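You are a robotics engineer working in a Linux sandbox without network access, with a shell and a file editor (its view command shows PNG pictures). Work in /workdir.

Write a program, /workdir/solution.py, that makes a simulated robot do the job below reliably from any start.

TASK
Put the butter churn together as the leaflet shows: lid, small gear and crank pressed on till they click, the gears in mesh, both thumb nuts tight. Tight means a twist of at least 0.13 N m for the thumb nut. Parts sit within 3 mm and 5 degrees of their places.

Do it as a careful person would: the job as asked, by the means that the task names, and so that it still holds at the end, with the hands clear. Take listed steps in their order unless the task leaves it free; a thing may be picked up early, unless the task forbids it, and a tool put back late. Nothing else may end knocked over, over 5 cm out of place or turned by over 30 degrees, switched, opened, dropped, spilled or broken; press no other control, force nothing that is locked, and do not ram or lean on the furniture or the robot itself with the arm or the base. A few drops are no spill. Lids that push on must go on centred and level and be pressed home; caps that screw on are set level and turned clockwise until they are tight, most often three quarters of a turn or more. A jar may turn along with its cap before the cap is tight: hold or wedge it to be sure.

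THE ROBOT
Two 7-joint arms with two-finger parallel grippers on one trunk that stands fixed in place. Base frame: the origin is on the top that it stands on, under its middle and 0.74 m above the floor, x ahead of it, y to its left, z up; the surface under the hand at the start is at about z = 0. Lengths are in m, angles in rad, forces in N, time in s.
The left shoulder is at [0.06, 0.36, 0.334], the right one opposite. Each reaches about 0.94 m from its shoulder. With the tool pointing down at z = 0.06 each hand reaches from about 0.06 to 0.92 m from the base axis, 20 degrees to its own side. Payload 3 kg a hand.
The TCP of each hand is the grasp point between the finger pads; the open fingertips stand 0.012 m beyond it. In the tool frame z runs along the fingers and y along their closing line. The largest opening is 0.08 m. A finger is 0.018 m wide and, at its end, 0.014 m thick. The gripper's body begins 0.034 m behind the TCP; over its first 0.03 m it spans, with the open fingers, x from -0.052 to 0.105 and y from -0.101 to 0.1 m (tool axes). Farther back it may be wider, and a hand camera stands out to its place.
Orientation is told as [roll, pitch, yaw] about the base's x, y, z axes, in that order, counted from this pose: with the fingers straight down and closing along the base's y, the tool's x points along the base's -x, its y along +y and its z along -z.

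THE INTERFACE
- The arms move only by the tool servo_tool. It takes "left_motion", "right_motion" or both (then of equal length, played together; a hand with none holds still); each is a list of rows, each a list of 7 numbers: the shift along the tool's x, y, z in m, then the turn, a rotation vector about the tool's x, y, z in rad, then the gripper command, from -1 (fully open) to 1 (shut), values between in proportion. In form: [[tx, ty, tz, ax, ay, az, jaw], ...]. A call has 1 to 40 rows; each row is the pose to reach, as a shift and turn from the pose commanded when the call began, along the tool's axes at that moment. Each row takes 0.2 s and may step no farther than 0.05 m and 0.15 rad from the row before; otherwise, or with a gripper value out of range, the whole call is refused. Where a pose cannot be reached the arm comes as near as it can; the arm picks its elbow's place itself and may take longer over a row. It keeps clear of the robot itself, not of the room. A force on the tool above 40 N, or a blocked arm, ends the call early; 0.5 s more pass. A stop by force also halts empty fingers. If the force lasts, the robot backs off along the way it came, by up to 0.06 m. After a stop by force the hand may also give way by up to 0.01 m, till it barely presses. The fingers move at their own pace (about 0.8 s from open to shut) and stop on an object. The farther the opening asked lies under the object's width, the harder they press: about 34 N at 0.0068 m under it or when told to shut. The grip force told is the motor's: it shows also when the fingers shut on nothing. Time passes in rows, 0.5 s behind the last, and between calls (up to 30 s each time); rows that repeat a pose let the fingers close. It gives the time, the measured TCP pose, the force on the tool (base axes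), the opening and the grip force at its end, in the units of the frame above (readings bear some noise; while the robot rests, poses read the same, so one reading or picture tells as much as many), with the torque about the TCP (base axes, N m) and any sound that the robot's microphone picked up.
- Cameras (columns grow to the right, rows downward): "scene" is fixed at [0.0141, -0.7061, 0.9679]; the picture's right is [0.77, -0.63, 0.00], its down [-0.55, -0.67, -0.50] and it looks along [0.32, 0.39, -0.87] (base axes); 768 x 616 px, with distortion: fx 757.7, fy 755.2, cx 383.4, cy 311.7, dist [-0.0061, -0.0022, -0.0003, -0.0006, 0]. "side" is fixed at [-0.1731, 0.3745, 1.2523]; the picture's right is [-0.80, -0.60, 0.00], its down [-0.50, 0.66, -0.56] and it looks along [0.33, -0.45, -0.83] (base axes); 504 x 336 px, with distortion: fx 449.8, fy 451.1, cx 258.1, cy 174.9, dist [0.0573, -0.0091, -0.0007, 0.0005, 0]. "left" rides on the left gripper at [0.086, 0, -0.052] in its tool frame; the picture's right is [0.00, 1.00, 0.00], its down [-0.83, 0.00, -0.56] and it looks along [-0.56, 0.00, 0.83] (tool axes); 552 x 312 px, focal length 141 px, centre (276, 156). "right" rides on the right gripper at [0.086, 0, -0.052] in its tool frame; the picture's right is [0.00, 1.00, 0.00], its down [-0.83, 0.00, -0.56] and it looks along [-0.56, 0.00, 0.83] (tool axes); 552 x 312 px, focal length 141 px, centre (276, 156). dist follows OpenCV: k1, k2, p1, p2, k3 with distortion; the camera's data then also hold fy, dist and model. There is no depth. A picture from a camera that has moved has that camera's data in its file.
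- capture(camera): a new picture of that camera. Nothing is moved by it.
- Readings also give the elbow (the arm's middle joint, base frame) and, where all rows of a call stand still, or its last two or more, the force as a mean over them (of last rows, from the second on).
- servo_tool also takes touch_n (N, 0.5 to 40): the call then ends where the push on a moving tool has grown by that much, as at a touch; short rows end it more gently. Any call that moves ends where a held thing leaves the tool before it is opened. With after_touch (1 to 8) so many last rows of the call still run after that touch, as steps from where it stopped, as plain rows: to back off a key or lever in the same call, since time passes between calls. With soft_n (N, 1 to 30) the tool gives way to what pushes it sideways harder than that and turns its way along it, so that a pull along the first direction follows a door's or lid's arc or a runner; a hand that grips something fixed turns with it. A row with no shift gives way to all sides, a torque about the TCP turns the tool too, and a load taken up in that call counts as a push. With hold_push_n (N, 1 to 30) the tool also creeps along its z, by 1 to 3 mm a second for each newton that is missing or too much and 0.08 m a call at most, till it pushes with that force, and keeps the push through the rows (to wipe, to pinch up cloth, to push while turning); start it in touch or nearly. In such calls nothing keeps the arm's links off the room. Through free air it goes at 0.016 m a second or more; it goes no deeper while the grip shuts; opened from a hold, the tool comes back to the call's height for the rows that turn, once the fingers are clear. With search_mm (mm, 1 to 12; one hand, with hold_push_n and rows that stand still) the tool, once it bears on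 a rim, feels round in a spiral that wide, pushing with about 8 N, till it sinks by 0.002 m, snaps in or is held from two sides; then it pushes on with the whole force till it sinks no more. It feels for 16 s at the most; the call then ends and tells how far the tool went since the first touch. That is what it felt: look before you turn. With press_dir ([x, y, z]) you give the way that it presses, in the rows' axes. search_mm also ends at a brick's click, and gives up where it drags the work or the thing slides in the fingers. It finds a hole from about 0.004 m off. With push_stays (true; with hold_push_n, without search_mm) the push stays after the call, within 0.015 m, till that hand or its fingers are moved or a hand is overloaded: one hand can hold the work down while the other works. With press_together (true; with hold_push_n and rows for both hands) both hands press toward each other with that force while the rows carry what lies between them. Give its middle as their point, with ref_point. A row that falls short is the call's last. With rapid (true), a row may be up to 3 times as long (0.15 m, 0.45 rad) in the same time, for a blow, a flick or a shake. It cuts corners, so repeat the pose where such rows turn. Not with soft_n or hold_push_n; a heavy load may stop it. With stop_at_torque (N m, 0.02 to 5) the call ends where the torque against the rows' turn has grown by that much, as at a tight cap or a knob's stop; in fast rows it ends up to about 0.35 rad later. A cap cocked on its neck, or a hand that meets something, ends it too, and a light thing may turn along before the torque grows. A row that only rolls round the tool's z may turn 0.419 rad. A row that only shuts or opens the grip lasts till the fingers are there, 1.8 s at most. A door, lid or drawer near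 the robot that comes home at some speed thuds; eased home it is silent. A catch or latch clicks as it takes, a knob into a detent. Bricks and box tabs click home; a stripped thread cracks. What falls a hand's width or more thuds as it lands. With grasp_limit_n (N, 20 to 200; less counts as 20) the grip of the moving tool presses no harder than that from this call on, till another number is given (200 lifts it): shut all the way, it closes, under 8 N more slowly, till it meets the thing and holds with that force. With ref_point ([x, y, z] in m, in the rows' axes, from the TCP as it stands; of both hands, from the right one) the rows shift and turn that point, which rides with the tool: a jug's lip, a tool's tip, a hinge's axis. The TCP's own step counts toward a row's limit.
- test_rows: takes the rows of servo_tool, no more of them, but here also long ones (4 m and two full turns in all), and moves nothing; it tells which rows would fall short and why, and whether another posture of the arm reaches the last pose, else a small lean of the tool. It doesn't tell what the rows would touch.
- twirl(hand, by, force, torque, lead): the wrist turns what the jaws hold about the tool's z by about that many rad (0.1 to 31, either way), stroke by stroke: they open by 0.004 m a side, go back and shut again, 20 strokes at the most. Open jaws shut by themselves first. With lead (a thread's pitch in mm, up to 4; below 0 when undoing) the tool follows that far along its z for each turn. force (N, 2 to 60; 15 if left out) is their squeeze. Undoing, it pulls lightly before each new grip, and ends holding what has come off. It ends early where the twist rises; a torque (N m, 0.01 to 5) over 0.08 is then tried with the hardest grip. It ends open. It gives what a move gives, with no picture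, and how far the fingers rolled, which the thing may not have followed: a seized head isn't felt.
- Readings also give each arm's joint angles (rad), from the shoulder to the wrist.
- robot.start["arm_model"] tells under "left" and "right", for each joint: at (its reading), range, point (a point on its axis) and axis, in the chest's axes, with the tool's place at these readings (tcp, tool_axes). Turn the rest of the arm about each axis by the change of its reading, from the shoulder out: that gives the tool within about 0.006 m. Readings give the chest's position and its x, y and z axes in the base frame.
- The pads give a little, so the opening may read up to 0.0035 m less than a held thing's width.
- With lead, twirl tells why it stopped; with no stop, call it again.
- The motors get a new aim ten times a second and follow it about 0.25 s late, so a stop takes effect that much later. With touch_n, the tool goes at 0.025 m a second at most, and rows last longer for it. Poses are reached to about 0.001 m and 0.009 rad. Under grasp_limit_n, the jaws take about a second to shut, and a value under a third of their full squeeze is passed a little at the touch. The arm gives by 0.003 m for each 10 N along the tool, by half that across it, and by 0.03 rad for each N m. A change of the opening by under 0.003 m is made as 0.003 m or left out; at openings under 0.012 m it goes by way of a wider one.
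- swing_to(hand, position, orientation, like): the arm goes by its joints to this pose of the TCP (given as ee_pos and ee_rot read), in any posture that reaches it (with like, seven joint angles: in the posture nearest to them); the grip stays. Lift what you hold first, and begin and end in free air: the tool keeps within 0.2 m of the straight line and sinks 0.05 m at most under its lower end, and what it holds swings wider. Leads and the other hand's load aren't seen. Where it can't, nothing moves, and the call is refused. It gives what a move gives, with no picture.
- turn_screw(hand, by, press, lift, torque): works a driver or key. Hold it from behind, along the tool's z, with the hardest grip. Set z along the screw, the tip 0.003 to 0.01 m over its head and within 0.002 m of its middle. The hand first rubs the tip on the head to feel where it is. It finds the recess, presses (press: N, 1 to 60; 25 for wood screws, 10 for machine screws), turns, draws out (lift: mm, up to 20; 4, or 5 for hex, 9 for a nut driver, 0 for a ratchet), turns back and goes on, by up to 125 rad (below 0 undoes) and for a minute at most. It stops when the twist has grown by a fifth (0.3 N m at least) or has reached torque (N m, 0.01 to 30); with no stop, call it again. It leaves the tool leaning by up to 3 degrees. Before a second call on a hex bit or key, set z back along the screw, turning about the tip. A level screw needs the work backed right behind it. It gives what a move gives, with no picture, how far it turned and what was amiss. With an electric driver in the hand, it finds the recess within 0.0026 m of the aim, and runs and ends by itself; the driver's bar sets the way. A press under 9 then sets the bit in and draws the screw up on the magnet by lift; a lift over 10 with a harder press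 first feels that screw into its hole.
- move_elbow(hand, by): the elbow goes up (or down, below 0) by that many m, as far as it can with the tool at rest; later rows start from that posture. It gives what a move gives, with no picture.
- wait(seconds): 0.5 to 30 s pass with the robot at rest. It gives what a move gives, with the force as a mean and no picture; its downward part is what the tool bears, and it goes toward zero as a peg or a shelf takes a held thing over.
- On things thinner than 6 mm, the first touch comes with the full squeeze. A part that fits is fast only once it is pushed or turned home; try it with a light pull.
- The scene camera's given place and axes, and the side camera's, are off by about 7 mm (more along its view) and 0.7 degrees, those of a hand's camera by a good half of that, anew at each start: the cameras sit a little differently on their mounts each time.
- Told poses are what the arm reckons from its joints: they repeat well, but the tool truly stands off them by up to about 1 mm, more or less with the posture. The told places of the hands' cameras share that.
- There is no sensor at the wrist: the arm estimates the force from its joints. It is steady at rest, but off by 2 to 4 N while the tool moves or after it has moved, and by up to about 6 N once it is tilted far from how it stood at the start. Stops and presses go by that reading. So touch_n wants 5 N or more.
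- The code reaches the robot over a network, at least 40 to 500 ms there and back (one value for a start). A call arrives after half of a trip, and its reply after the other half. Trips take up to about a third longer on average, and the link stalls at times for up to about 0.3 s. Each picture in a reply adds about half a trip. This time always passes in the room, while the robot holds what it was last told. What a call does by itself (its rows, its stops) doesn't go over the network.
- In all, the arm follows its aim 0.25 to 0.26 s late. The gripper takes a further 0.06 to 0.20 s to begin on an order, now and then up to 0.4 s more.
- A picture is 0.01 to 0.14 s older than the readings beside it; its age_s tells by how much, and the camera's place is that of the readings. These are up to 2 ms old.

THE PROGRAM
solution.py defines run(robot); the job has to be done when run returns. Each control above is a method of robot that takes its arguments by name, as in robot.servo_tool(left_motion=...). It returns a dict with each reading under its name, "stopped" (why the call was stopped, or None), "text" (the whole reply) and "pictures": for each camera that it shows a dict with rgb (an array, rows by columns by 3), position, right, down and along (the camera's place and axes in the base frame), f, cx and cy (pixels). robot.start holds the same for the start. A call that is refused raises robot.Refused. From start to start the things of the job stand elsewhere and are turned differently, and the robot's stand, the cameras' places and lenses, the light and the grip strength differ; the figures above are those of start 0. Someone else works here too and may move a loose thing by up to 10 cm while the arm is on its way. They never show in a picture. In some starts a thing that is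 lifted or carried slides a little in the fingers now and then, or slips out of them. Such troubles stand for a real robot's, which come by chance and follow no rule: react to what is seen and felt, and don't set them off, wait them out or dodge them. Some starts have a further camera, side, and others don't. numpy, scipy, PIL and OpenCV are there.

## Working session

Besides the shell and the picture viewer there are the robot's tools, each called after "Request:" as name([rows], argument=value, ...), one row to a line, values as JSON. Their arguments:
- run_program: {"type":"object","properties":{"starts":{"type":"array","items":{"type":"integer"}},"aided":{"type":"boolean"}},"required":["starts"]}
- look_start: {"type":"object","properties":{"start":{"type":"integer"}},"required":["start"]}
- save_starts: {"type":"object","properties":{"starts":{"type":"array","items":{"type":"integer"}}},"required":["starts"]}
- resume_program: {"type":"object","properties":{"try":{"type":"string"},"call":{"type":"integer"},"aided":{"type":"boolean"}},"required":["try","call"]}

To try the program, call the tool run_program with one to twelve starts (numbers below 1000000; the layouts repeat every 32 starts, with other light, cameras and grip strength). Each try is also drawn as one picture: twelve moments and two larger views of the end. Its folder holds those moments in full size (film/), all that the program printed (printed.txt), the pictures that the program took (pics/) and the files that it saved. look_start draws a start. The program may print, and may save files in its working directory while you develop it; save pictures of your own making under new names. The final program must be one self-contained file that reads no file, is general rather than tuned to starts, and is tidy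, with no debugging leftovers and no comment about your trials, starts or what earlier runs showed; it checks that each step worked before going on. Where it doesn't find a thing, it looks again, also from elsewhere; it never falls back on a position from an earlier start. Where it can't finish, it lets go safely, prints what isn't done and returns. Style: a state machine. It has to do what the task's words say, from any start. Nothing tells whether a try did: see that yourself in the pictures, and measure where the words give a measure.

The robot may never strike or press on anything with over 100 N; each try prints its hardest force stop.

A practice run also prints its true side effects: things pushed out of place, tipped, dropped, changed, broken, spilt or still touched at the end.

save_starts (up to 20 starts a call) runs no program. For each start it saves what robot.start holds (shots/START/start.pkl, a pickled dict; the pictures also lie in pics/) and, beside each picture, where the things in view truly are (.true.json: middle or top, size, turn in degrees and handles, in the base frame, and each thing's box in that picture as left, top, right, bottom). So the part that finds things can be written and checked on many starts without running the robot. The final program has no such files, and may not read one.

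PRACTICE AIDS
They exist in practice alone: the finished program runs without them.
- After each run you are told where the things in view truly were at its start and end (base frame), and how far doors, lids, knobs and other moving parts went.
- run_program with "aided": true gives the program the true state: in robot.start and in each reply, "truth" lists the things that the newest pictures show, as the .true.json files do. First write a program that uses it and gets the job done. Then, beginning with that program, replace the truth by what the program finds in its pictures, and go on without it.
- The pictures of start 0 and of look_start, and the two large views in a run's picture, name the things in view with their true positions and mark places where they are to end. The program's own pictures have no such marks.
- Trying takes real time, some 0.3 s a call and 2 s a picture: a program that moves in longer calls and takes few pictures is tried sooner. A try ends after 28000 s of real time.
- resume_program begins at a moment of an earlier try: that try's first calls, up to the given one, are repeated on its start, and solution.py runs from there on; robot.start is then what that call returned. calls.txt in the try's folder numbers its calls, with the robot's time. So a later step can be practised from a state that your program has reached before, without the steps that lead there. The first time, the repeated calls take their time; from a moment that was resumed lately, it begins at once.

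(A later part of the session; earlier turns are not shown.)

```bash
cd /workdir; cat src/c_kin.py src/d_arm.py src/e_room.py
```

```text
# ---------------------------------------------------------------- the robot's body

def hand_spheres(opening):
    """Spheres that fill the gripper, in the tool's frame; the fingers come first."""
    half = opening / MM / 2
    fingers = [beads((-3, side * (half + y), z), (3, side * (half + y), z), radius, 2)
               for side in (-1, 1) for y, z, radius in ((7, 5, 7), (8, -5, 7), (14, -16, 9), (16, -27, 9))]
    body = [beads((x, -91, -44), (x, 91, -44), 10, 14) for x in (-9, 9)]
    body += [beads((0, -80, -62), (0, 80, -62), 23, 8), beads((0, -77, -82), (0, 77, -82), 27, 7),
             beads((-38, 0, -57), (-38, 0, -80), 19, 2), beads((92, 0, -65), (92, 0, -65), 21, 1),
             beads((40, 0, -98), (68, 0, -80), 12, 2), beads((0, -58, -125), (0, 58, -125), 29, 2),
             beads((0, 0, -135), (0, 0, -250), 47, 4)]
    return np.vstack(fingers + body) * MM


FINGER_SPHERES = 16
PAD_MIDDLE = 4.8 * MM
MAST = Shape(Round(52, 0, 35), Block((-35, 35), (-35, 35), (0, 82)), Balls(MM * np.vstack([
    beads((4, 0, 90), (-150, 0, 620), 19, 30), beads((-130, 0, 670), (-110, 0, 820), 80, 3)])))
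PEDESTAL = Shape(Round(82, 0, 90), Round(62, 90, 400), Block((-155, 0), (-97, 97), (0, 60)), Round(70, 0, 120, x=-45))


class Chain:
    """Forward and inverse kinematics of one arm, for many postures at once. The two arms are mirror images."""

    SHOULDER_SPHERES = 5
    NEAR_SPHERES = 15

    def __init__(self, model, chest):
        self.rest = np.array(model["at"])
        self.axes = unit(np.array(model["axis"]))
        self.points = np.array(model["point"]) + chest
        self.low, self.high = np.array(model["range"]).T
        self.tcp = shift(*(np.array(model["tcp"]) + chest))
        self.tcp[:3, :3] = Rotation.from_matrix(np.array(model["tool_axes"]).T).as_matrix()
        self.foot = shift(*self.points[0, :2])
        self.sense = np.sign(self.axes[0, 2])
        shoulder, upper, elbow, wrist, flange = self.points[[1, 2, 3, 4, 6]]
        forearm = self.axes[4] * ((wrist - elbow) @ self.axes[4])
        knuckle = (flange + wrist - self.axes[6] * ((flange - wrist) @ self.axes[6])) / 2
        inwards = self.axes[[1, 3, 5]] * self.sense
        hip = shoulder - 0.035 * inwards[0] - (0, 0, 0.08)
        bulge = 0.75 * shoulder + 0.25 * upper + 0.035 * inwards[0]
        rows = [(0, beads(hip, hip, 0.06, 1)), (1, beads(bulge, bulge, 0.06, 1)),
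                (1, beads(shoulder - 0.07 * inwards[0], shoulder + 0.07 * inwards[0], 0.062, 3)),
                (1, beads(0.7 * shoulder + 0.3 * upper, 0.2 * shoulder + 0.8 * upper, 0.062, 4)),
                (2, beads(elbow - 0.06 * inwards[1], elbow + 0.06 * inwards[1], 0.06, 3)),
                (3, beads(wrist - 0.8 * forearm, wrist - 0.55 * forearm, 0.062, 3)),
                (4, beads(wrist - 0.45 * forearm + 0.05 * inwards[2], wrist - 0.14 * forearm + 0.085 * inwards[2], 0.047, 3)),
                (4, beads(wrist + 0.09 * inwards[2], wrist + 0.005 * inwards[2], 0.056, 3)),
                (5, beads(knuckle, knuckle, 0.05, 1))]
        self.link_of = np.concatenate([[link] * len(spheres) for link, spheres in rows])
        self.link_spheres = np.vstack([spheres for _, spheres in rows])

    def links(self, postures):
        """How each link has moved from its place in the model: postures x 7 x 4 x 4."""
        angles = np.atleast_2d(postures) - self.rest
        steps = np.tile(np.eye(4), angles.shape + (1, 1))
        turns = Rotation.from_rotvec((angles[..., None] * self.axes).reshape(-1, 3)).as_matrix()
        steps[..., :3, :3] = turns.reshape(-1, 7, 3, 3)
        steps[..., :3, 3] = self.points - np.einsum("nkij,kj->nki", steps[..., :3, :3], self.points)
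        for k in range(1, 7):
            steps[:, k] = steps[:, k - 1] @ steps[:, k]
        return steps

    def tool(self, postures):
        return self.links(postures)[:, 6] @ self.tcp

    def spheres(self, postures, carried):
        """Centres and radii of the links' spheres, then of those carried in the tool's frame."""
        rest = np.vstack([self.link_spheres[:, :3], apply(self.tcp, carried[:, :3])])
        moves = self.links(postures)[:, np.r_[self.link_of, [6] * len(carried)]]
        centres = np.einsum("nkij,kj->nki", moves[..., :3, :3], rest) + moves[..., :3, 3]
        return centres, np.r_[self.link_spheres[:, 3], carried[:, 3]]

    def guess(self, targets, swivel):
        """Elbow-up postures that point the arm at the targets."""
        flange = targets[:, :3, 3] - 0.2 * targets[:, :3, 2] - self.foot[:3, 3]
        bearing = np.arctan2(flange[:, 1], flange[:, 0])
        far = np.clip((np.hypot(flange[:, 0], flange[:, 1]) - 0.3) / 0.45, 0, 1)
        roll = wrap(np.arctan2(-targets[:, 0, 1], targets[:, 1, 1]) - bearing)
        zero = np.zeros(len(targets))
        return np.stack([self.sense * bearing - swivel, far - 0.2, zero + swivel, 2.8 - 1.7 * far, zero,
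                         0.6 + 0.4 * far, -self.sense * roll], axis=1)

    def solve(self, targets, postures):
        """Postures near the given ones, with the same third joint, that reach the targets; and which do."""
        postures = np.array(np.broadcast_to(postures, (len(targets), 7)))
        free = [0, 1, 3, 4, 5, 6]
        for _ in range(14):
            links = self.links(postures)
            tool = links[:, 6] @ self.tcp
            error = np.c_[targets[:, :3, 3] - tool[:, :3, 3],
                          0.25 * rotvec(targets[:, :3, :3] @ tool[:, :3, :3].transpose(0, 2, 1))]
            if np.abs(error).max() < 1e-4:
                break
            axes = np.einsum("nkij,kj->nki", links[..., :3, :3], self.axes)
            points = np.einsum("nkij,kj->nki", links[..., :3, :3], self.points) + links[..., :3, 3]
            jacobian = np.concatenate([np.cross(axes, tool[:, None, :3, 3] - points), 0.25 * axes], 2)[:, free]
            step = np.linalg.solve(jacobian @ jacobian.transpose(0, 2, 1) + 3e-4 * np.eye(6),
                                   jacobian @ error[..., None])[..., 0]
            postures[:, free] += step / np.maximum(1, np.abs(step).max(1, keepdims=True) / 0.6)
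            postures[:, :6] = np.clip(postures[:, :6], self.low[:6], self.high[:6])
        middle = (self.low[6] + self.high[6]) / 2
        postures[:, 6] = middle + wrap(postures[:, 6] - middle)
        return postures, length(error) < 1e-3

    def all_round(self, distances, heights, rolls):
        """Easy postures all round the shoulder, with the fingers down."""
        x, y = self.foot[:2, 3]
        poses = np.array([pointing(x + r * np.cos(a), y + r * np.sin(a), z, a + roll)
                          for a, r, z, roll in grid(ROUND, distances, heights, rolls)])
        postures, good = self.solve(poses, self.guess(poses, 0.0))
        return postures[good & (self.slack(postures) > 0.2)]

    def slack(self, postures):
        """How far the joint nearest to its end is from it."""
        return np.minimum(postures - self.low, self.high - postures).min(-1)


# ---------------------------------------------------------------- moving one arm

class Arm:
    """One arm's readings and its plain motions. An opening of zero tells the fingers to shut."""

    GIVE = 0.3 * MM

    def __init__(self, robot, name):
        self.robot, self.name = robot, name
        self.chain = Chain(robot.start["arm_model"][name], np.array(robot.start["chest position"]))
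        self.opening = 0.08
        self.load = self.hold = self.grip = None
        self.mount = np.eye(4)
        self.sounds, self.trail = "", []
        self.note(robot.start)
        self.parked = self.posture

    def note(self, reply):
        self.pose = shift(*reply[f"{self.name}_ee_pos"])
        self.pose[:3, :3] = Rotation.from_euler("xyz", reply[f"{self.name}_ee_rot"]).as_matrix() @ DOWN[:3, :3]
        self.posture = np.array(reply[f"{self.name}_joint angles"])
        self.gap = reply[f"{self.name}_finger_gap"]
        self.push = reply[f"{self.name}_wrist_force"][2]
        self.twist = reply[f"{self.name}_moment"][2]
        self.sounds += " ".join(line for line in reply["text"].splitlines() if "heard" in line)

    def carried(self):
        """Spheres that fill the hand and its load, in the tool's frame."""
        if self.load is None:
            return hand_spheres(self.gap)
        spheres = self.load.kind.spheres()
        return np.vstack([hand_spheres(self.gap), np.c_[apply(self.hold, spheres[:, :3]), spheres[:, 3]]])

    def body(self, posture, opening):
        centres, radii = self.chain.spheres(posture, hand_spheres(opening))
        return Thing(Shape(Balls(np.c_[centres[0], radii])), np.eye(4), 0.024)

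    def holds(self):
        return self.load is not None and abs(self.gap - self.grip.width * MM) < 3 * MM

    def check(self, reply, may_stop=False):
        """Takes the readings, and tells whether the call ended early."""
        self.note(reply)
        if self.load is not None and not self.holds():
            raise Trouble(f"the {self.load.kind.name} is no longer held as it was taken")
        if reply["stopped"] and not may_stop:
            raise Trouble(reply["stopped"])
        return bool(reply["stopped"])

    def play(self, rows, **options):
        """Rows of a shift, a turn and, if it is to change, the opening."""
        motion = []
        for row in rows:
            self.opening = row[6] if len(row) > 6 else self.opening
            motion.append([float(value) for value in (*row[:6], np.clip(1 - self.opening / 0.04, -1, 1))])
        return self.check(self.robot.servo_tool(**{f"{self.name}_motion": motion}, **options), bool(options))

    def rows_to(self, target, pace=0.045):
        step = inverse(self.pose) @ target
        row = np.r_[step[:3, 3], rotvec(step)]
        count = min(int(max(length(row[:3]) / pace, length(row[3:]) / 0.14)) + 1, 39)
        return [row * (k + 1) / count for k in range(count)]

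    def miss(self, target):
        step = inverse(self.pose) @ target
        return max(length(step[:3, 3]), 0.06 * length(rotvec(step)))

    def move(self, target):
        self.play(self.rows_to(target))
        if self.miss(target) > 0.015:
            raise Trouble(f"the {self.name} arm fell short")

    def settle(self, target):
        """Moves till the hand stands still at the very pose."""
        for _ in range(3):
            rows = self.rows_to(target, 0.03)
            self.play(rows + rows[-1:])
            if self.miss(target) < 0.9 * MM:
                return
        if self.miss(target) > 2 * MM:
            raise Trouble(f"the {self.name} arm fell short")

    def probe(self, target, force, pace):
        """Moves gently, and tells whether it touched something on the way."""
        return self.play(self.rows_to(target, pace), touch_n=force)

    def roll(self, angle):
        self.play([(0, 0, 0, 0, 0, each) for each in np.linspace(0, angle, int(abs(angle) / 0.41) + 2)[1:]])

    def relax(self):
        """Takes back the push that a pressing call leaves."""
        if self.push > 4:
            self.play([np.r_[-self.GIVE * self.push * -self.pose[2, :3], 0, 0, 0]])

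    def open(self, opening):
        self.load = None
        self.play([(0, 0, 0, 0, 0, 0, opening)])

    def shut(self):
        self.play([(0, 0, 0, 0, 0, 0, 0.0)])

    def swing(self, posture):
        """Goes by the joints, in stretches short enough to keep to the straight way between postures."""
        count = int(np.abs(posture - self.posture)[:6].max() / 1.2) + 1
        for goal in np.linspace(self.posture, posture, count + 1)[1:]:
            pose = self.chain.tool(goal)[0]
            angles = Rotation.from_matrix((pose @ DOWN)[:3, :3]).as_euler("xyz")
            try:
                self.check(self.robot.swing_to(hand=self.name, position=pose[:3, 3].tolist(),
                                               orientation=angles.tolist(), like=goal.tolist()))
            except self.robot.Refused:
                self.follow(self.chain.tool(np.linspace(self.posture, goal, 4)[1:]))

    def follow(self, poses):
        for pose in poses:
            self.move(pose)
# ---------------------------------------------------------------- the room, and ways through it

@dataclass
class Lane:
    """A clear way straight down to a pose of the tool, from the posture at its top."""
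    arm: Arm
    pose: np.ndarray
    top: np.ndarray
    posture: np.ndarray
    cost: float
    index: int
    sweep: float = 0.0


class Room:
    """What stands where. Till that is known, the arms keep above a floor as high as the tallest thing."""

    LEVERS = np.array([0.7, 0.7, 0.4, 0.5, 0.25, 0.3, 0.13])
    TRAVEL_MARGIN = 0.012
    FLOOR_MARGIN = 0.008

    def __init__(self, arms):
        self.arms = arms
        self.fixtures = [Thing(MAST, np.eye(4))] + [Thing(PEDESTAL, arm.chain.foot, 0.027) for arm in arms]
        self.table = self.churn = None
        self.things = []
        self.floor = LEAFLET_HEIGHT
        self.leeway = 0.0
        self.barred = []

    def other(self, arm):
        return self.arms[1 - self.arms.index(arm)]

    def walls(self):
        """Planes behind the table and beside it, each as its normal and its distance."""
        depth, width = self.table.kind.bounds.high[:2]
        ahead, left, middle = self.table.pose[:3, [0, 1, 3]].T
        return [(normal, normal @ middle + gap) for normal, gap in ((ahead, depth + 0.02), (left, width + 0.15), (-left, width + 0.15))]

    def headroom(self, centres, radii):
        """How much room each of a hand's spheres leaves above the table."""
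        return centres[:, 2] - radii - self.FLOOR_MARGIN * (np.arange(len(radii)) >= FINGER_SPHERES) + self.leeway * (radii > 0.015)

    def clearance(self, arm, postures, opening=None, alone=False):
        """How much room each posture leaves beyond all margins.

        With an opening, that is for the empty hand and the other arm parked; without, for both arms as they are now.
        An arm that is alone need not mind the other.
        """
        other = self.other(arm)
        body = other.body(other.parked, 0.08) if opening else other.body(other.posture, other.gap)
        centres, radii = arm.chain.spheres(postures, hand_spheres(opening) if opening else arm.carried())
        links = len(arm.chain.link_spheres)
        room = centres[..., 2] - self.floor - self.FLOOR_MARGIN
        room[:, links:links + FINGER_SPHERES] += self.FLOOR_MARGIN
        room[:, :Chain.NEAR_SPHERES] = np.inf
        for normal, offset in self.walls():
            room = np.minimum(room, offset - centres @ normal)
        for thing in self.things + self.fixtures + [body] * (not alone):
            part = np.s_[:, Chain.NEAR_SPHERES if thing.pose is arm.chain.foot else 0:]
            distances = thing.kind.distance(thing.pose, centres[part], radii[part[1]] + thing.margin + 0.03)
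            room[part] = np.minimum(room[part], distances - thing.margin)
        room[:, :Chain.SHOULDER_SPHERES] += self.TRAVEL_MARGIN
        return (room - radii + self.leeway * (radii > 0.015)).min(1)

    def lanes(self, arm, poses, opening, need, height, swivel=0.0):
        """The lanes to those poses that are clear for the needed rise; they go up to the height if they can."""
        poses = np.array(poses)
        postures = arm.chain.guess(poses, swivel)
        tops, room, slack = poses.copy(), np.full(len(poses), 0.015), np.full(len(poses), 0.5)
        usable, rising = np.ones(len(poses), bool), np.arange(len(poses))
        most = max(need, height - poses[0, 2, 3])
        for rise in np.unique(np.r_[np.arange(0, need, 0.022), np.arange(need, most - 0.02, 0.04), need, most]):
            if not len(rising):
                break
            targets = shift(z=rise) @ poses[rising]
            found, good = arm.chain.solve(targets, postures[rising])
            good &= arm.chain.slack(found) > 0.07
            left = np.full(len(rising), -1.0)
            if good.any():
                left[good] = self.clearance(arm, found[good], opening)
            good &= left > 0
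            usable[rising[~good]] &= rise > need
            rising = rising[good]
            postures[rising], tops[rising] = found[good], targets[good]
            room[rising] = np.minimum(room[rising], left[good] + (0.004 if rise == 0 else 0))
            slack[rising] = np.minimum(slack[rising], arm.chain.slack(found[good]))
        costs = (0.15 * np.abs(postures - arm.posture).max(1) - 100 * room - 2 * slack + abs(swivel)
                 + 8 * np.maximum(height - tops[:, 2, 3], 0))
        usable &= self.setbacks(arm, postures) < 2
        return [Lane(arm, poses[k], tops[k], postures[k], costs[k], k) for k in np.flatnonzero(usable)]

    def setbacks(self, arm, postures):
        """How often things have gone wrong in such postures; it counts double if the hand was rolled alike, too."""
        alike = [np.abs(postures - lane.posture) < 0.2 for lane in self.barred if lane.arm is arm]
        return sum(joints[:, :6].all(1) * (1 + joints[:, 6]) for joints in alike)

    def clear_between(self, arm, start, goal):
        """Whether a swing keeps its distance; near an end, as much distance as that end has will do."""
        span = np.abs(goal - start) @ self.LEVERS
        shares = np.linspace(0, 1, int(span / 0.035) + 3)
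        room = self.clearance(arm, start + shares[:, None] * (goal - start))
        wanted = np.minimum(room[0] + 0.05 * span * shares, room[-1] + 0.05 * span * (1 - shares)) - 0.003
        return np.all(room > np.minimum(wanted, self.TRAVEL_MARGIN))

    def waypoints(self, arm, start, goal):
        """Free postures that a swing may go by, high up all round the shoulder or near its ends; least detour first."""
        postures = arm.chain.all_round((0.33, 0.48, 0.62), (0.34, 0.48), [0.0])
        found = [np.c_[postures[:, :6], np.full(len(postures), roll)] for roll in (start[6], goal[6])]
        scatter = np.random.default_rng(0).normal(size=(300, 7)) * np.linspace(0.1, 0.6, 300)[:, None]
        found = np.vstack(found + [start + scatter, goal + scatter])
        found = found[(arm.chain.slack(found) > 0.05) & (arm.chain.tool(found)[:, 2, 2] < -0.5)]
        found = found[self.clearance(arm, found) > self.TRAVEL_MARGIN]
        detours = [(np.abs(found - end) @ self.LEVERS) ** 2 for end in (start, goal)]
        return found[np.argsort(sum(detours))]

    def route(self, arm, goal):
        """The postures of a clear way to the goal. Trees of ways grow from both ends, first along the way the arm came."""
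        if self.clear_between(arm, arm.posture, goal):
            return [goal]
        trees = [[arm.posture]], [[goal]]
        waypoints = self.waypoints(arm, arm.posture, goal)
        for node in [*arm.trail[:-9:-1], *waypoints[:400], *waypoints[::-3]]:
            ways = []
            for tree in trees:
                nearest = sorted(tree[1:], key=lambda way: np.abs(way[-1] - node) @ self.LEVERS)[:1]
                ways += [way + [node] for way in tree[:1] + nearest if self.clear_between(arm, way[-1], node)][:1]
                tree += ways[-1:] if ways and ways[-1][0] is tree[0][0] else []
            if len(ways) == 2:
                return self.shorten(arm, ways[0] + ways[1][-2::-1])
        raise Blocked(f"no clear way for the {arm.name} arm")

    def shorten(self, arm, way):
        """What is needed of a way, without its first posture."""
        far = next(k for k in range(len(way) - 1, 0, -1) if k == 1 or self.clear_between(arm, way[0], way[k]))
        return [way[far]] + (self.shorten(arm, way[far:]) if far < len(way) - 1 else [])

    def park(self, arm, busy):
        """Chooses a high posture for the arm that keeps away from the middle, and from the other arm at a busy place."""
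        column = np.vstack([beads((0, 0, -0.07), (0, 0, -0.07), 0.1, 1), hand_spheres(0.08)[-4:]])
        other = self.other(arm).chain
        poses = np.array([pointing(*busy[:2], z, 0.0) for z in (0.1, 0.2, 0.3)])
        working, good = other.solve(poses, other.guess(poses, 0.0))
        postures = arm.chain.all_round((0.3, 0.42, 0.54), (0.45, 0.62), ROUND[[0, 6]])
        postures = postures[self.table.kind.distance(self.table.pose, arm.chain.tool(postures)[:, :3, 3] * (1, 1, 0)) < 0.4]
        centres, radii = arm.chain.spheres(postures, column)
        crowding = sum(np.exp(-length(centres - (x, 0.0, 0.5)) / 0.15).sum(1) for x in (0.0, 0.35)) + 0.1 * np.abs(postures[:, 0])
        for posture in working[good]:
            others, sizes = other.spheres(posture, column)
            gaps = length(centres[:, :, None] - others) - radii[:, None] - sizes
            crowding += np.exp(-gaps / 0.03).sum((1, 2))
        x, y = (self.table.pose - arm.chain.foot)[:2, 3]
        for posture in postures[crowding.argsort()]:
            way = np.linspace(np.r_[arm.chain.sense * np.arctan2(y, x), posture[1:]], posture, 30)
            if (self.clearance(arm, posture, 0.08)[0] > self.TRAVEL_MARGIN
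                    and self.clearance(arm, way, 0.08, alone=True).min() > self.TRAVEL_MARGIN):
                arm.parked = posture
                return

    def swing(self, arm, goal):
        if np.abs(goal - arm.posture).max() > 0.3 or arm.miss(arm.chain.tool(goal)[0]) > 0.01:
            for posture in self.route(arm, goal):
                arm.trail.append(arm.posture)
                arm.swing(posture)

    def travel(self, arm, goal):
        """Parks the other arm and takes this one to a posture."""
        other = self.other(arm)
        try:
            self.swing(other, other.parked)
        except Blocked:
            self.swing(arm, arm.parked)
            self.swing(other, other.parked)
        self.swing(arm, goal)
```

```bash
cd /workdir; cat src/f_plan.py src/g_see.py
```

```text
# ---------------------------------------------------------------- choosing grasps

SPARE = 12.5 * MM
HOVER = 0.055
LOOK_RISE = 0.016
TRAVEL_HEIGHT = 0.25
LEANS = np.arange(-45, 61, 7.5) * DEG


@dataclass
class Pick:
    """A way to take a thing; if it is direct, the thing goes straight to its place, else it is set down again."""
    thing: Thing
    grip: Grip
    lane: Lane
    direct: bool = False

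    @property
    def hold(self):
        return inverse(self.lane.pose) @ self.thing.pose


def grasp_pose(thing, grip, yaw, lean):
    """The tool's pose for a grip; a leaning hand stands higher, so that its fingertips go no lower."""
    x, y, z = apply(thing.pose, np.array(grip.point) * MM)
    z = max(z, 9 * MM) + (7.2 * np.cos(lean) + 9.6 * abs(np.sin(lean)) - 7.2) * MM
    return pointing(x, y, z, yaw, lean) @ shift(z=-PAD_MIDDLE)


def grasp_yaws(thing, grip):
    line = grip.line(thing.pose)
    if line is None:
        return ROUND
    return np.arctan2(line[1], line[0]) + np.array([-90, 90]) * DEG if abs(line[2]) < 0.2 else []


def follow(pose, grip, before, after):
    """A planned grasp, carried along with a small move of its thing."""
    point, old, new = np.array(grip.point) * MM, grip.line(before), grip.line(after)
    swing = 0.0 if old is None or new is None else np.arctan2(np.cross(old, new)[2], old[:2] @ new[:2])
    return shift(*apply(after, point)) @ turn(z=swing) @ shift(*-apply(before, point)) @ pose


def upright_lean(hold):
    """How the hand leans while the thing that it holds stands upright."""
    return np.arctan2(hold[0, 2], -hold[2, 2])


class Planner:
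    """Finds an arm and a grasp that put a part in its place, or else set it down where that can be done."""

    def __init__(self, room):
        self.room = room

    def margins(self):
        """Makes the room's margins ever smaller, for as long as no plan is found."""
        for self.room.leeway in (0.0, 3 * MM, 6 * MM):
            yield

    def choose(self, step, things):
        """The best pick for a step. Where room is scarce, the idle arm makes way, and then the margins shrink."""
        for _ in self.margins():
            for busy in [self.room.churn, *things]:
                for arm in self.room.arms[::-1]:
                    self.room.park(arm, busy.pose[:3, 3])
                pick = self.direct(step, things, self.room.arms) or self.indirect(step, things)
                if pick:
                    return pick
        self.room.barred = []
        raise Trouble(f"no arm can take the {step.kind.name}")

    def way_on(self, step, arm):
        """A lane for setting down the part that the arm now holds."""
        for _ in self.margins():
            lane = self.staging(arm, step, arm.grip, arm.hold)
            if lane:
                return lane
        raise Trouble(f"there is no place to stand the {step.kind.name}")

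    def picks(self, arm, thing, leans, swivel=0.0):
        """The grasps that the arm can take, best first."""
        found = []
        margin, thing.margin = thing.margin, 0.5 * MM
        for grip in thing.kind.grips:
            choices = [(yaw, lean) for yaw in grasp_yaws(thing, grip) for lean in leans]
            if choices and (thing.upright or grip.fallen):
                poses = [grasp_pose(thing, grip, *choice) for choice in choices]
                height = TRAVEL_HEIGHT + grip.point[2] * MM / 2
                for lane in self.room.lanes(arm, poses, grip.width * MM + SPARE, HOVER, height, swivel):
                    lane.cost += 2 * abs(choices[lane.index][1])
                    found.append(Pick(thing, grip, lane))
        thing.margin = margin
        return sorted(found, key=lambda pick: pick.lane.cost)

    def direct(self, step, things, arms):
        """The best pick after which a part can go straight to its place."""
        options = []
        for thing, arm in product([thing for thing in things if thing.upright], arms):
            picks = [pick for pick in self.picks(arm, thing, [0.0]) if pick.grip.fits]
            for pick in picks[:1] if picks and picks[0].grip.across is None else picks:
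                lane = self.fitting(arm, step, pick.grip, pick.hold)
                if lane:
                    options.append((pick.lane.cost + lane.cost, replace(pick, direct=True)))
        return min(options, key=lambda option: option[0])[1] if options else None

    def indirect(self, step, things):
        """The best pick after which a part can be set down better than it is now."""
        for swivel in (0.0, 0.6, -0.6):
            options = [option for thing, arm in product(things, self.room.arms) for option in self.prospects(arm, thing, swivel)]
            for _, _, pick in sorted(options, key=first)[:6]:
                self.room.things.remove(pick.thing)
                staging = self.staging(pick.lane.arm, step, pick.grip, pick.hold)
                self.room.things.append(pick.thing)
                if staging:
                    return pick
        return None

    def prospects(self, arm, thing, swivel=0.0):
        """The best pick for each lean of the hand, with a cost and the least tilt at which it can leave the part."""
        picks = {}
        for pick in self.picks(arm, thing, LEANS, swivel):
            picks.setdefault((pick.grip.width, round(upright_lean(pick.hold) / DEG)), pick)
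        return [(pick.lane.cost + 12 * cost, tilt(rest), pick) for pick in picks.values()
                for cost, _, rest in self.ways_down(thing.kind, pick.grip, pick.hold)[:1]]

    def seats(self, step):
        """The poses in which the step's part may go on, each with a cost. The lid keeps its posts from the robot."""
        seat = self.room.churn.pose @ step.pose()
        if step.kind is BRIDGE:
            return [(seat, 0.0)]
        if step.kind is not LID:
            return [(seat @ turn(z=angle), 0.0) for angle in ROUND]
        away = min((seat[:2, 3] - thing.pose[:2, 3] for thing in self.room.fixtures), key=length)
        pin = np.arctan2(away[1], away[0]) - np.pi / 2
        weight = 4.0 if length(away) < 0.3 else 0.5
        return [(shift(*seat[:3, 3]) @ turn(z=pin + angle), weight * (abs(np.sin(angle)) + (np.cos(angle) < 0) / 4))
                for angle in ROUND]

    def fitting(self, arm, step, grip, hold):
        """The best lane for putting the held part on. A nut needs room for the hand to roll clockwise."""
        seats, costs = zip(*self.seats(step))
        poses = np.array(seats) @ inverse(hold)
        need = (step.entry - step.seat[2]) * MM + LOOK_RISE
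        for swivel in (0.0, 0.5, -0.5, 1.0, -1.0):
            lanes = self.room.lanes(arm, poses, grip.width * MM + SPARE, need, TRAVEL_HEIGHT + grip.point[2] * MM, swivel)
            rolls = {lane.index: lane.posture[6] for lane in lanes}
            for lane in lanes:
                lane.cost += costs[lane.index]
                if step.kind is NUT:
                    ahead = [rolls.get((lane.index - k) % len(ROUND), np.inf) for k in range(len(ROUND))]
                    lane.sweep = ROUND[np.argmin([abs(b - a) < 1 for a, b in zip(ahead, ahead[1:] + [np.inf])])]
                    lane.cost += 12 / lane.sweep if lane.sweep > 0.7 else np.inf
            best = min(lanes, key=lambda lane: lane.cost, default=None)
            if best and best.cost < np.inf:
                return best
        return None

    def hemmed_in(self):
        """The parts beside the churn that no hand can get at."""
        room = self.room
        near = [thing for thing in room.things if thing.kind.grips and length((thing.centre - room.churn.centre)[:2]) < 0.16]
        return [thing for thing in near if not any(self.picks(arm, thing, LEANS[::2]) for arm in room.arms)]

    def slides(self, arm, thing):
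        """Small shifts of the churn, which the arm holds by its lid, away from a thing; those for which there is room."""
        room, churn = self.room, self.room.churn
        ways = sorted(OUTWARDS, key=lambda way: way @ (thing.centre - churn.centre))[:9]
        slides = np.array([shift(*far * way) for far, way in product((0.018, 0.026, 0.034), ways)])
        wall = apply(churn.pose, np.vstack([0.064 * OUTWARDS + (0, 0, z) for z in (0.005, 0.03, 0.06, 0.13)]))
        postures, good = arm.chain.solve(slides @ arm.pose, arm.posture)
        room.things.remove(churn)
        good &= room.clearance(arm, postures, arm.grip.width * MM + SPARE) > 0
        for other in room.things + room.fixtures:
            good &= [other.kind.distance(other.pose, apply(slide, wall)).min() > 0 for slide in slides]
        room.things.append(churn)
        return slides[good]

    def way_out(self, arm):
        """The least slide of the churn that frees the parts beside it; None if none is needed or none will do."""
        churn, found = self.room.churn, None
        kind, pose = churn.kind, churn.pose
        churn.kind, self.room.leeway = churn_after(len(STEPS) - 1), 0.0
        for thing in self.hemmed_in()[:1]:
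            for slide in self.slides(arm, thing):
                churn.pose = slide @ pose
                if not self.hemmed_in():
                    found = slide
                    break
        churn.kind, churn.pose = kind, pose
        return found

    def can_fit(self, arm, step):
        thing = Thing(step.kind, np.eye(4))
        return any(self.fitting(arm, step, grip, inverse(grasp_pose(thing, grip, yaw, 0.0)))
                   for grip in step.kind.grips if grip.fits for yaw in grasp_yaws(thing, grip)[:2])

    def spots(self, arms, needed):
        """Places on the table with that much room round them and within easy reach of the arms, best first."""
        table = self.room.table
        size = table.kind.bounds.high - 0.1
        spots = apply(table.pose, grid(np.arange(-size[0], size[0], 0.02), np.arange(-size[1], size[1], 0.02), [0.0]))
        free = np.full(len(spots), 0.11)
        for thing in self.room.things + self.room.fixtures:
            tall = apply(thing.pose, thing.kind.bounds.high)[2] > 0.05
            free = np.minimum(free, thing.kind.distance(thing.pose, spots + (0, 0, 0.01), 0.2) + (0 if tall else 0.02))
        strain = np.max([np.abs(length(spots - arm.chain.foot[:3, 3]) - 0.52) for arm in arms], 0)
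        costs = 0.3 * np.maximum(strain - 0.1, 0) + 2 * np.maximum(strain - 0.2, 0) - free
        costs[(free < needed) | (spots[:, 0] < 0.15)] = np.inf
        found = []
        while costs.min() < np.inf and len(found) < 8:
            found.append(spots[costs.argmin()])
            costs[length(spots - found[-1]) < 0.07] = np.inf
        return found

    def ways_down(self, kind, grip, hold):
        """The tool's poses for letting a held part go over the origin, each after a cost and before the part's pose at rest."""
        hand, found = hand_spheres(grip.width * MM + SPARE), []
        leans = wrap(upright_lean(hold) + np.arange(0, 360, 2.5) * DEG)
        for lean in leans[(leans > -46 * DEG) & (leans < 76 * DEG)]:
            pose = pointing(0, 0, 0, 0, lean)
            pose = kind.lowering(pose @ hold) @ shift(*-apply(pose @ hold, kind.middle)[:2]) @ pose
            rest, sure = kind.settle(pose @ hold)
            if sure and self.room.headroom(apply(pose, hand[:, :3]), hand[:, 3]).min() > 0:
                fall, strain = abs(tilt(pose @ hold) - tilt(rest)), max(0.3 * (abs(lean) - 45 * DEG), 0.01 * abs(lean))
                found.append((tilt(rest) + fall + strain, pose, rest))
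        return sorted(found, key=first)[::3]

    def serves(self, arm, step, thing):
        """Whether the arm could take a part from there to its place or, if it is not upright, turn it nearer to that."""
        self.room.things.append(thing)
        if thing.upright:
            good = self.direct(step, [thing], [arm]) is not None
        else:
            good = any(least < tilt(thing.pose) - 0.1 for _, least, _ in self.prospects(arm, thing))
        self.room.things.pop()
        return good

    def staging(self, arm, step, grip, hold):
        """A lane for setting the held part down, as nearly upright as may be, where it can be taken for its step."""
        kind = step.kind
        needed = min(length((kind.bounds.high - kind.middle)[:2]) + 0.03, 0.09)
        takers = [each for each in (arm, self.room.other(arm)) if self.can_fit(each, step)]
        places = [(taker, spot) for taker in takers for spot in self.spots([arm, taker], needed)]
        for (_, pose, rest), (taker, spot) in product(self.ways_down(kind, grip, hold), places):
            moves = np.array([shift(*spot) @ turn(z=yaw) for yaw in ROUND])
            lanes = self.room.lanes(arm, moves @ pose, grip.width * MM + SPARE, HOVER, TRAVEL_HEIGHT)
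            for lane in sorted(lanes, key=lambda lane: lane.cost)[:6 if kind.symmetry or tilt(rest) > 0.1 else 1]:
                if self.serves(taker, step, Thing(kind, moves[lane.index] @ rest)):
                    return lane
        return None


# ---------------------------------------------------------------- pictures

# Bounds on warmth, greenness and lightness.
COLOURS = {"table": [(-1, 0.16), (-0.05, 0.05), (-0.8, 1)], "glass": [(-0.2, 0.4), (0.027, 0.14), (-0.8, 1)],
           "pale": [(0.18, 0.7), (-0.08, 0.05), (-0.5, 2)], "steel": [(0.14, 0.7), (-0.1, 0.05), (-1.2, 2)],
           "wood": [(0.55, 1.4), (-0.01, 0.14), (-1.2, 2)], "brass": [(0.7, 4), (0.03, 1), (-2, 2)],
           "red": [(0.5, 4), (-2, -0.2), (-2, 1)], "green": [(0, 0.8), (0.07, 1), (-1.6, 0.1)],
           "black": [(-1, 0.6), (-0.12, 0.08), (-5, -1)], "table or shadow": [(-1, 0.22), (-1, 1), (-1.3, 1)]}
COLOUR_BLUR = (0.1, 0.03, 0.2)


class View:
    """A picture and the pose of its camera: x to the right, y down, z along its view."""

    def __init__(self, picture, room, arm=None):
        self.rgb, self.arm = picture["rgb"], arm
        self.colours = {}
        self.bodies = room.fixtures + [each.body(each.posture, each.gap) for each in room.arms]
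        self.size = np.array(self.rgb.shape[1::-1])
        self.focal = np.array([picture["f"], picture.get("fy", picture["f"])])
        self.centre = np.array([picture["cx"], picture["cy"]])
        self.warp = picture.get("dist", [0.0])[0]
        self.told = shift(*picture["position"])
        self.told[:3, :3] = np.array([picture["right"], picture["down"], picture["along"]]).T
        if arm:
            self.tool, self.gap, self.seat = arm.pose, arm.gap, inverse(arm.pose) @ self.told
            self.load = [Thing(arm.load.kind, arm.pose @ arm.hold)] if arm.load else []
            self.bodies += self.load

    @property
    def pose(self):
        """A hand's camera sits a little off its told place; the arm knows by how much."""
        return self.tool @ self.arm.mount @ self.seat if self.arm else self.told

    def project(self, points):
        """Pixels; those of points far outside the picture lie outside it too."""
        local = apply(inverse(self.pose), points)
        flat = local[..., :2] / np.maximum(local[..., 2:], 1e-4)
        if self.warp:
            flat *= 1 + self.warp * np.minimum(length(flat), 1)[..., None] ** 2
        return self.centre + self.focal * flat

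    def rays(self, pixels):
        return unit(np.c_[(pixels - self.centre) / self.focal, np.ones(len(pixels))] @ self.pose[:3, :3].T)

    def shows(self, pixels, border=2):
        return np.all((pixels > border) & (pixels < self.size - border), -1)

    def sample(self, image, pixels):
        """Values of an image that covers the picture, at any scale; zero outside it."""
        places = np.clip(pixels * image.shape[1] / self.size[0] - 0.5, -9, 9000).astype(np.float32)
        return cv2.remap(image, places, None, cv2.INTER_LINEAR)

    def covered(self, things):
        """A small image that is one where the things show, or nearly."""
        rays = self.rays(grid(*(np.arange(1.5, side, 3) for side in self.size[::-1]))[:, ::-1])
        hit = np.zeros(len(rays), bool)
        for thing in things:
            hit |= np.isfinite(thing.kind.hit(thing.pose, self.pose[:3, 3], rays))
        return cv2.dilate(hit.reshape(round(self.size[1] / 3), -1).astype(np.float32), np.ones((3, 3)))

    @cached_property
    def free(self):
        """A small image that is one where the robot does not show."""
        return 1 - self.covered(self.bodies)

    def colour(self, name):
        """An image of how well each pixel keeps within that colour's bounds."""
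        if name not in self.colours:
            within = [np.minimum(tone - low, high - tone) / blur
                      for tone, (low, high), blur in zip(self.tones, COLOURS[name], COLOUR_BLUR)]
            self.colours[name] = np.clip(0.5 + np.min(within, 0), 0, 1)
        return self.colours[name]

    def evidence(self, name, pixels):
        """One where that colour shows, and minus one where the bare table does."""
        colour = self.sample(self.colour(name), pixels)
        return colour - (1 - colour) * (1 if name == "table" else self.sample(self.colour("table"), pixels))

    @cached_property
    def slopes(self):
        """The products xx, xy and yy of the colours' gradients, at twice the picture's size."""
        mixed = cv2.transform(self.rgb.astype(np.float32), np.array([[0.3, 0.45, 0.25], [0.8, 0, -0.8], [-0.6, 1.2, -0.6]]))
        large = cv2.GaussianBlur(cv2.resize(mixed, None, fx=2, fy=2, interpolation=cv2.INTER_CUBIC), (0, 0), 0.9)
        x, y = (cv2.Sobel(large, cv2.CV_32F, *order, scale=0.25) for order in ((1, 0), (0, 1)))
        return np.dstack([(x * x).sum(2), (x * y).sum(2), (y * y).sum(2)])

    @cached_property
    def tones(self):
        """Warmth, greenness and lightness, as logarithms and counted from the table's, which is the coldest colour."""
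        red, green, blue = np.log(cv2.GaussianBlur(self.rgb.astype(np.float32), (0, 0), 0.6) + 8).transpose(2, 0, 1)
        tones = np.dstack([red - blue, green - (red + blue) / 2, (red + green + blue) / 3])
        free = cv2.resize(self.free, tuple(self.size)) > 0.9
        lit = tones[free & (tones[..., 2] > np.log(60)) & (self.rgb.max(2) < 250)]
        return cv2.split(tones - np.median(lit[lit[:, 0] < np.percentile(lit[:, 0], 8) + 0.12], 0))


# ---------------------------------------------------------------- fitting a model's edges to pictures

class Edges:
    """Points on a model's edges, each with its direction, in a view. The model may move about a pivot."""

    def __init__(self, view, lines, pivot, weight=1.0):
        pixels = view.project(lines[:, :3])
        lines, pixels = lines[view.shows(pixels)], pixels[view.shows(pixels)]
        self.view, self.pivot = view, pivot
        self.points = apply(inverse(pivot), lines[:, :3])
        along = view.project(lines[:, :3] + MM * lines[:, 3:]) - pixels
        self.normals = unit(along)[:, ::-1] * (1, -1)
        self.weights = weight * np.minimum(length(along), 1)

    def pixels(self, moves):
        turns = Rotation.from_rotvec(moves[:, 3:]).as_matrix()
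        return self.view.project(apply(self.pivot, self.points @ turns.transpose(0, 2, 1) + moves[:, None, :3]))

    def sharpness(self, moves):
        """For each move and point, by how much the picture changes more across the edge than along it."""
        xx, xy, yy = self.view.sample(self.view.slopes, self.pixels(moves)).transpose(2, 0, 1)
        x, y = self.normals.T
        across = np.maximum(xx * x * x + 2 * xy * x * y + yy * y * y, 0)
        return np.log1p(np.sqrt(across) / 5) - 0.6 * np.log1p(np.sqrt(np.maximum(xx + yy - across, 0)) / 5)


def align(sights, spans):
    """The move about the pivot, of at most the spans (shifts, then turns), that puts the edges where the pictures have them.

    The search runs along axes scaled to shift the edges by a pixel: over a whole grid first, then ever finer.
    Also gives how sharp the pictures are along the edges then.
    """
    sights = [edges for edges in sights if len(edges.points)]
    if sum(edges.weights.sum() for edges in sights) < 8:
        return np.eye(4), 0.0
    weights = unit(np.concatenate([edges.weights for edges in sights]) ** 0.5) ** 2
    basis = np.diag(spans)[np.array(spans) > 0]
    rates = np.hstack([((edges.pixels(0.01 * basis) - edges.pixels(0 * basis)) * edges.normals).sum(2) for edges in sights])
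    squares, axes = np.linalg.eigh(1e4 * rates * weights @ rates.T)
    reaches = np.sqrt(squares + 0.2)

    def sharpness(trials):
        return np.hstack([edges.sharpness(trials @ basis) for edges in sights])

    def best_of(trials):
        trials = trials[np.abs(trials).max(1) <= 1]
        scores = np.concatenate([sharpness(part) @ weights for part in np.array_split(trials, len(trials) // 500 + 1)])
        return trials[np.argmax(scores - 0.06 * (trials ** 2).sum(1))]

    step = max(0.7, 2 * (np.prod(reaches[reaches > 1]) / 6000) ** (1 / max((reaches > 1).sum(), 1)))
    best = best_of(grid(*[np.arange(-(1.3 * reach // step), 1.3 * reach // step + 1) for reach in reaches]) * step / reaches @ axes.T)
    around = np.vstack([np.zeros(len(basis)), np.eye(len(basis)), -np.eye(len(basis))]) / reaches @ axes.T
    for step in np.repeat([0.6, 0.3, 0.15, 0.07, 0.03], 1 + len(basis)):
        best = best_of(best + step * around)
    move = best @ basis
    return shift(*move[:3]) @ turn(*move[3:]), sharpness(best[None])[0] @ weights


def spacing(view, thing):
    """How far apart the points on a thing's edges are taken."""
    return max(length(thing.pose[:3, 3] - view.pose[:3, 3]) / 90, thing.kind.bounds.high.max() / 100)


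def outline(view, thing, others=()):
    """Points and directions along those edges of a thing that neither it, nor the hand, nor the others hide."""
    eye, step = view.pose[:3, 3], spacing(view, thing)
    lines = np.vstack([row for solid in thing.kind.solids for row in solid.outline(apply(inverse(thing.pose), eye), step)])
    lines = np.c_[apply(thing.pose, lines[:, :3]), lines[:, 3:] @ thing.pose[:3, :3].T]
    rays = lines[:, :3] - eye
    hand = Thing(Shape(Balls(hand_spheres(view.gap) + (0, 0, 0, 1.5 * MM))), view.tool)
    depths = [other.kind.hit(other.pose, eye, unit(rays), ["glass"]) for other in (thing, hand, *others)]
    return lines[np.min(depths, 0) > length(rays) - 2 * MM]


def edge_support(view, thing, others=()):
    """How much a picture's edges speak for a pose: each of the thing's edges that shows adds, each that doesn't takes away."""
    edges = Edges(view, outline(view, thing, others), thing.pose, spacing(view, thing) / thing.kind.size / 3)
    return (edges.sharpness(np.zeros((1, 6)))[0] - 0.5) @ edges.weights if len(edges.points) else 0.0


def area_support(view, thing):
    """How well a thing's silhouette fills the gap in the table's colour. Steel may mirror the table, so it doesn't count."""
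    corners = np.clip(view.project(apply(thing.pose, thing.kind.corners)), 0, view.size)
    pixels = grid(*np.linspace(corners.min(0), corners.max(0), 40).T)
    inside = np.isfinite(thing.kind.hit(thing.pose, view.pose[:3, 3], view.rays(pixels), ["steel"]))
    gains = view.sample(view.free, pixels[None]) * (0.18 - view.sample(view.colour("table or shadow"), pixels[None]))
    return 13.5 * np.mean(inside * gains) * np.ptp(corners, axis=0).prod() / (thing.kind.size / MM) ** 2


def finger_edges(view):
    """The edges of the pads, the fingers and the palm that the hand's own camera sees."""
    corners = [[(10, 1, 8.3), (10, 8.7, 8.3), (10, 8.7, -4.5), (-10.9, 8.7, -4.5), (-10.9, 1, -4.5)],
               [(9.2, 14.2, 8.4), (9.2, 14.2, -5.9)], [(9.2, 15.3, -6.1), (10.4, 25.1, -22.3), (10.4, 25.1, -31.3)]]
    finger = np.vstack([_line(a, b, 0.8)[1:-1] for chain in corners for a, b in zip(chain, chain[1:])])
    finger = finger * (MM, MM, MM, 1, 1, 1) + (0, view.gap / 2, 0, 0, 0, 0)
    palm = _line(MM * np.array([19.5, -85, -35.2]), MM * np.array([19.5, 85, -35.2]), 6 * MM)
    lines = np.vstack([finger, finger * (1, -1, 1, 1, -1, 1), palm])
    return np.c_[apply(view.tool, lines[:, :3]), lines[:, 3:] @ view.tool[:3, :3].T]
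```

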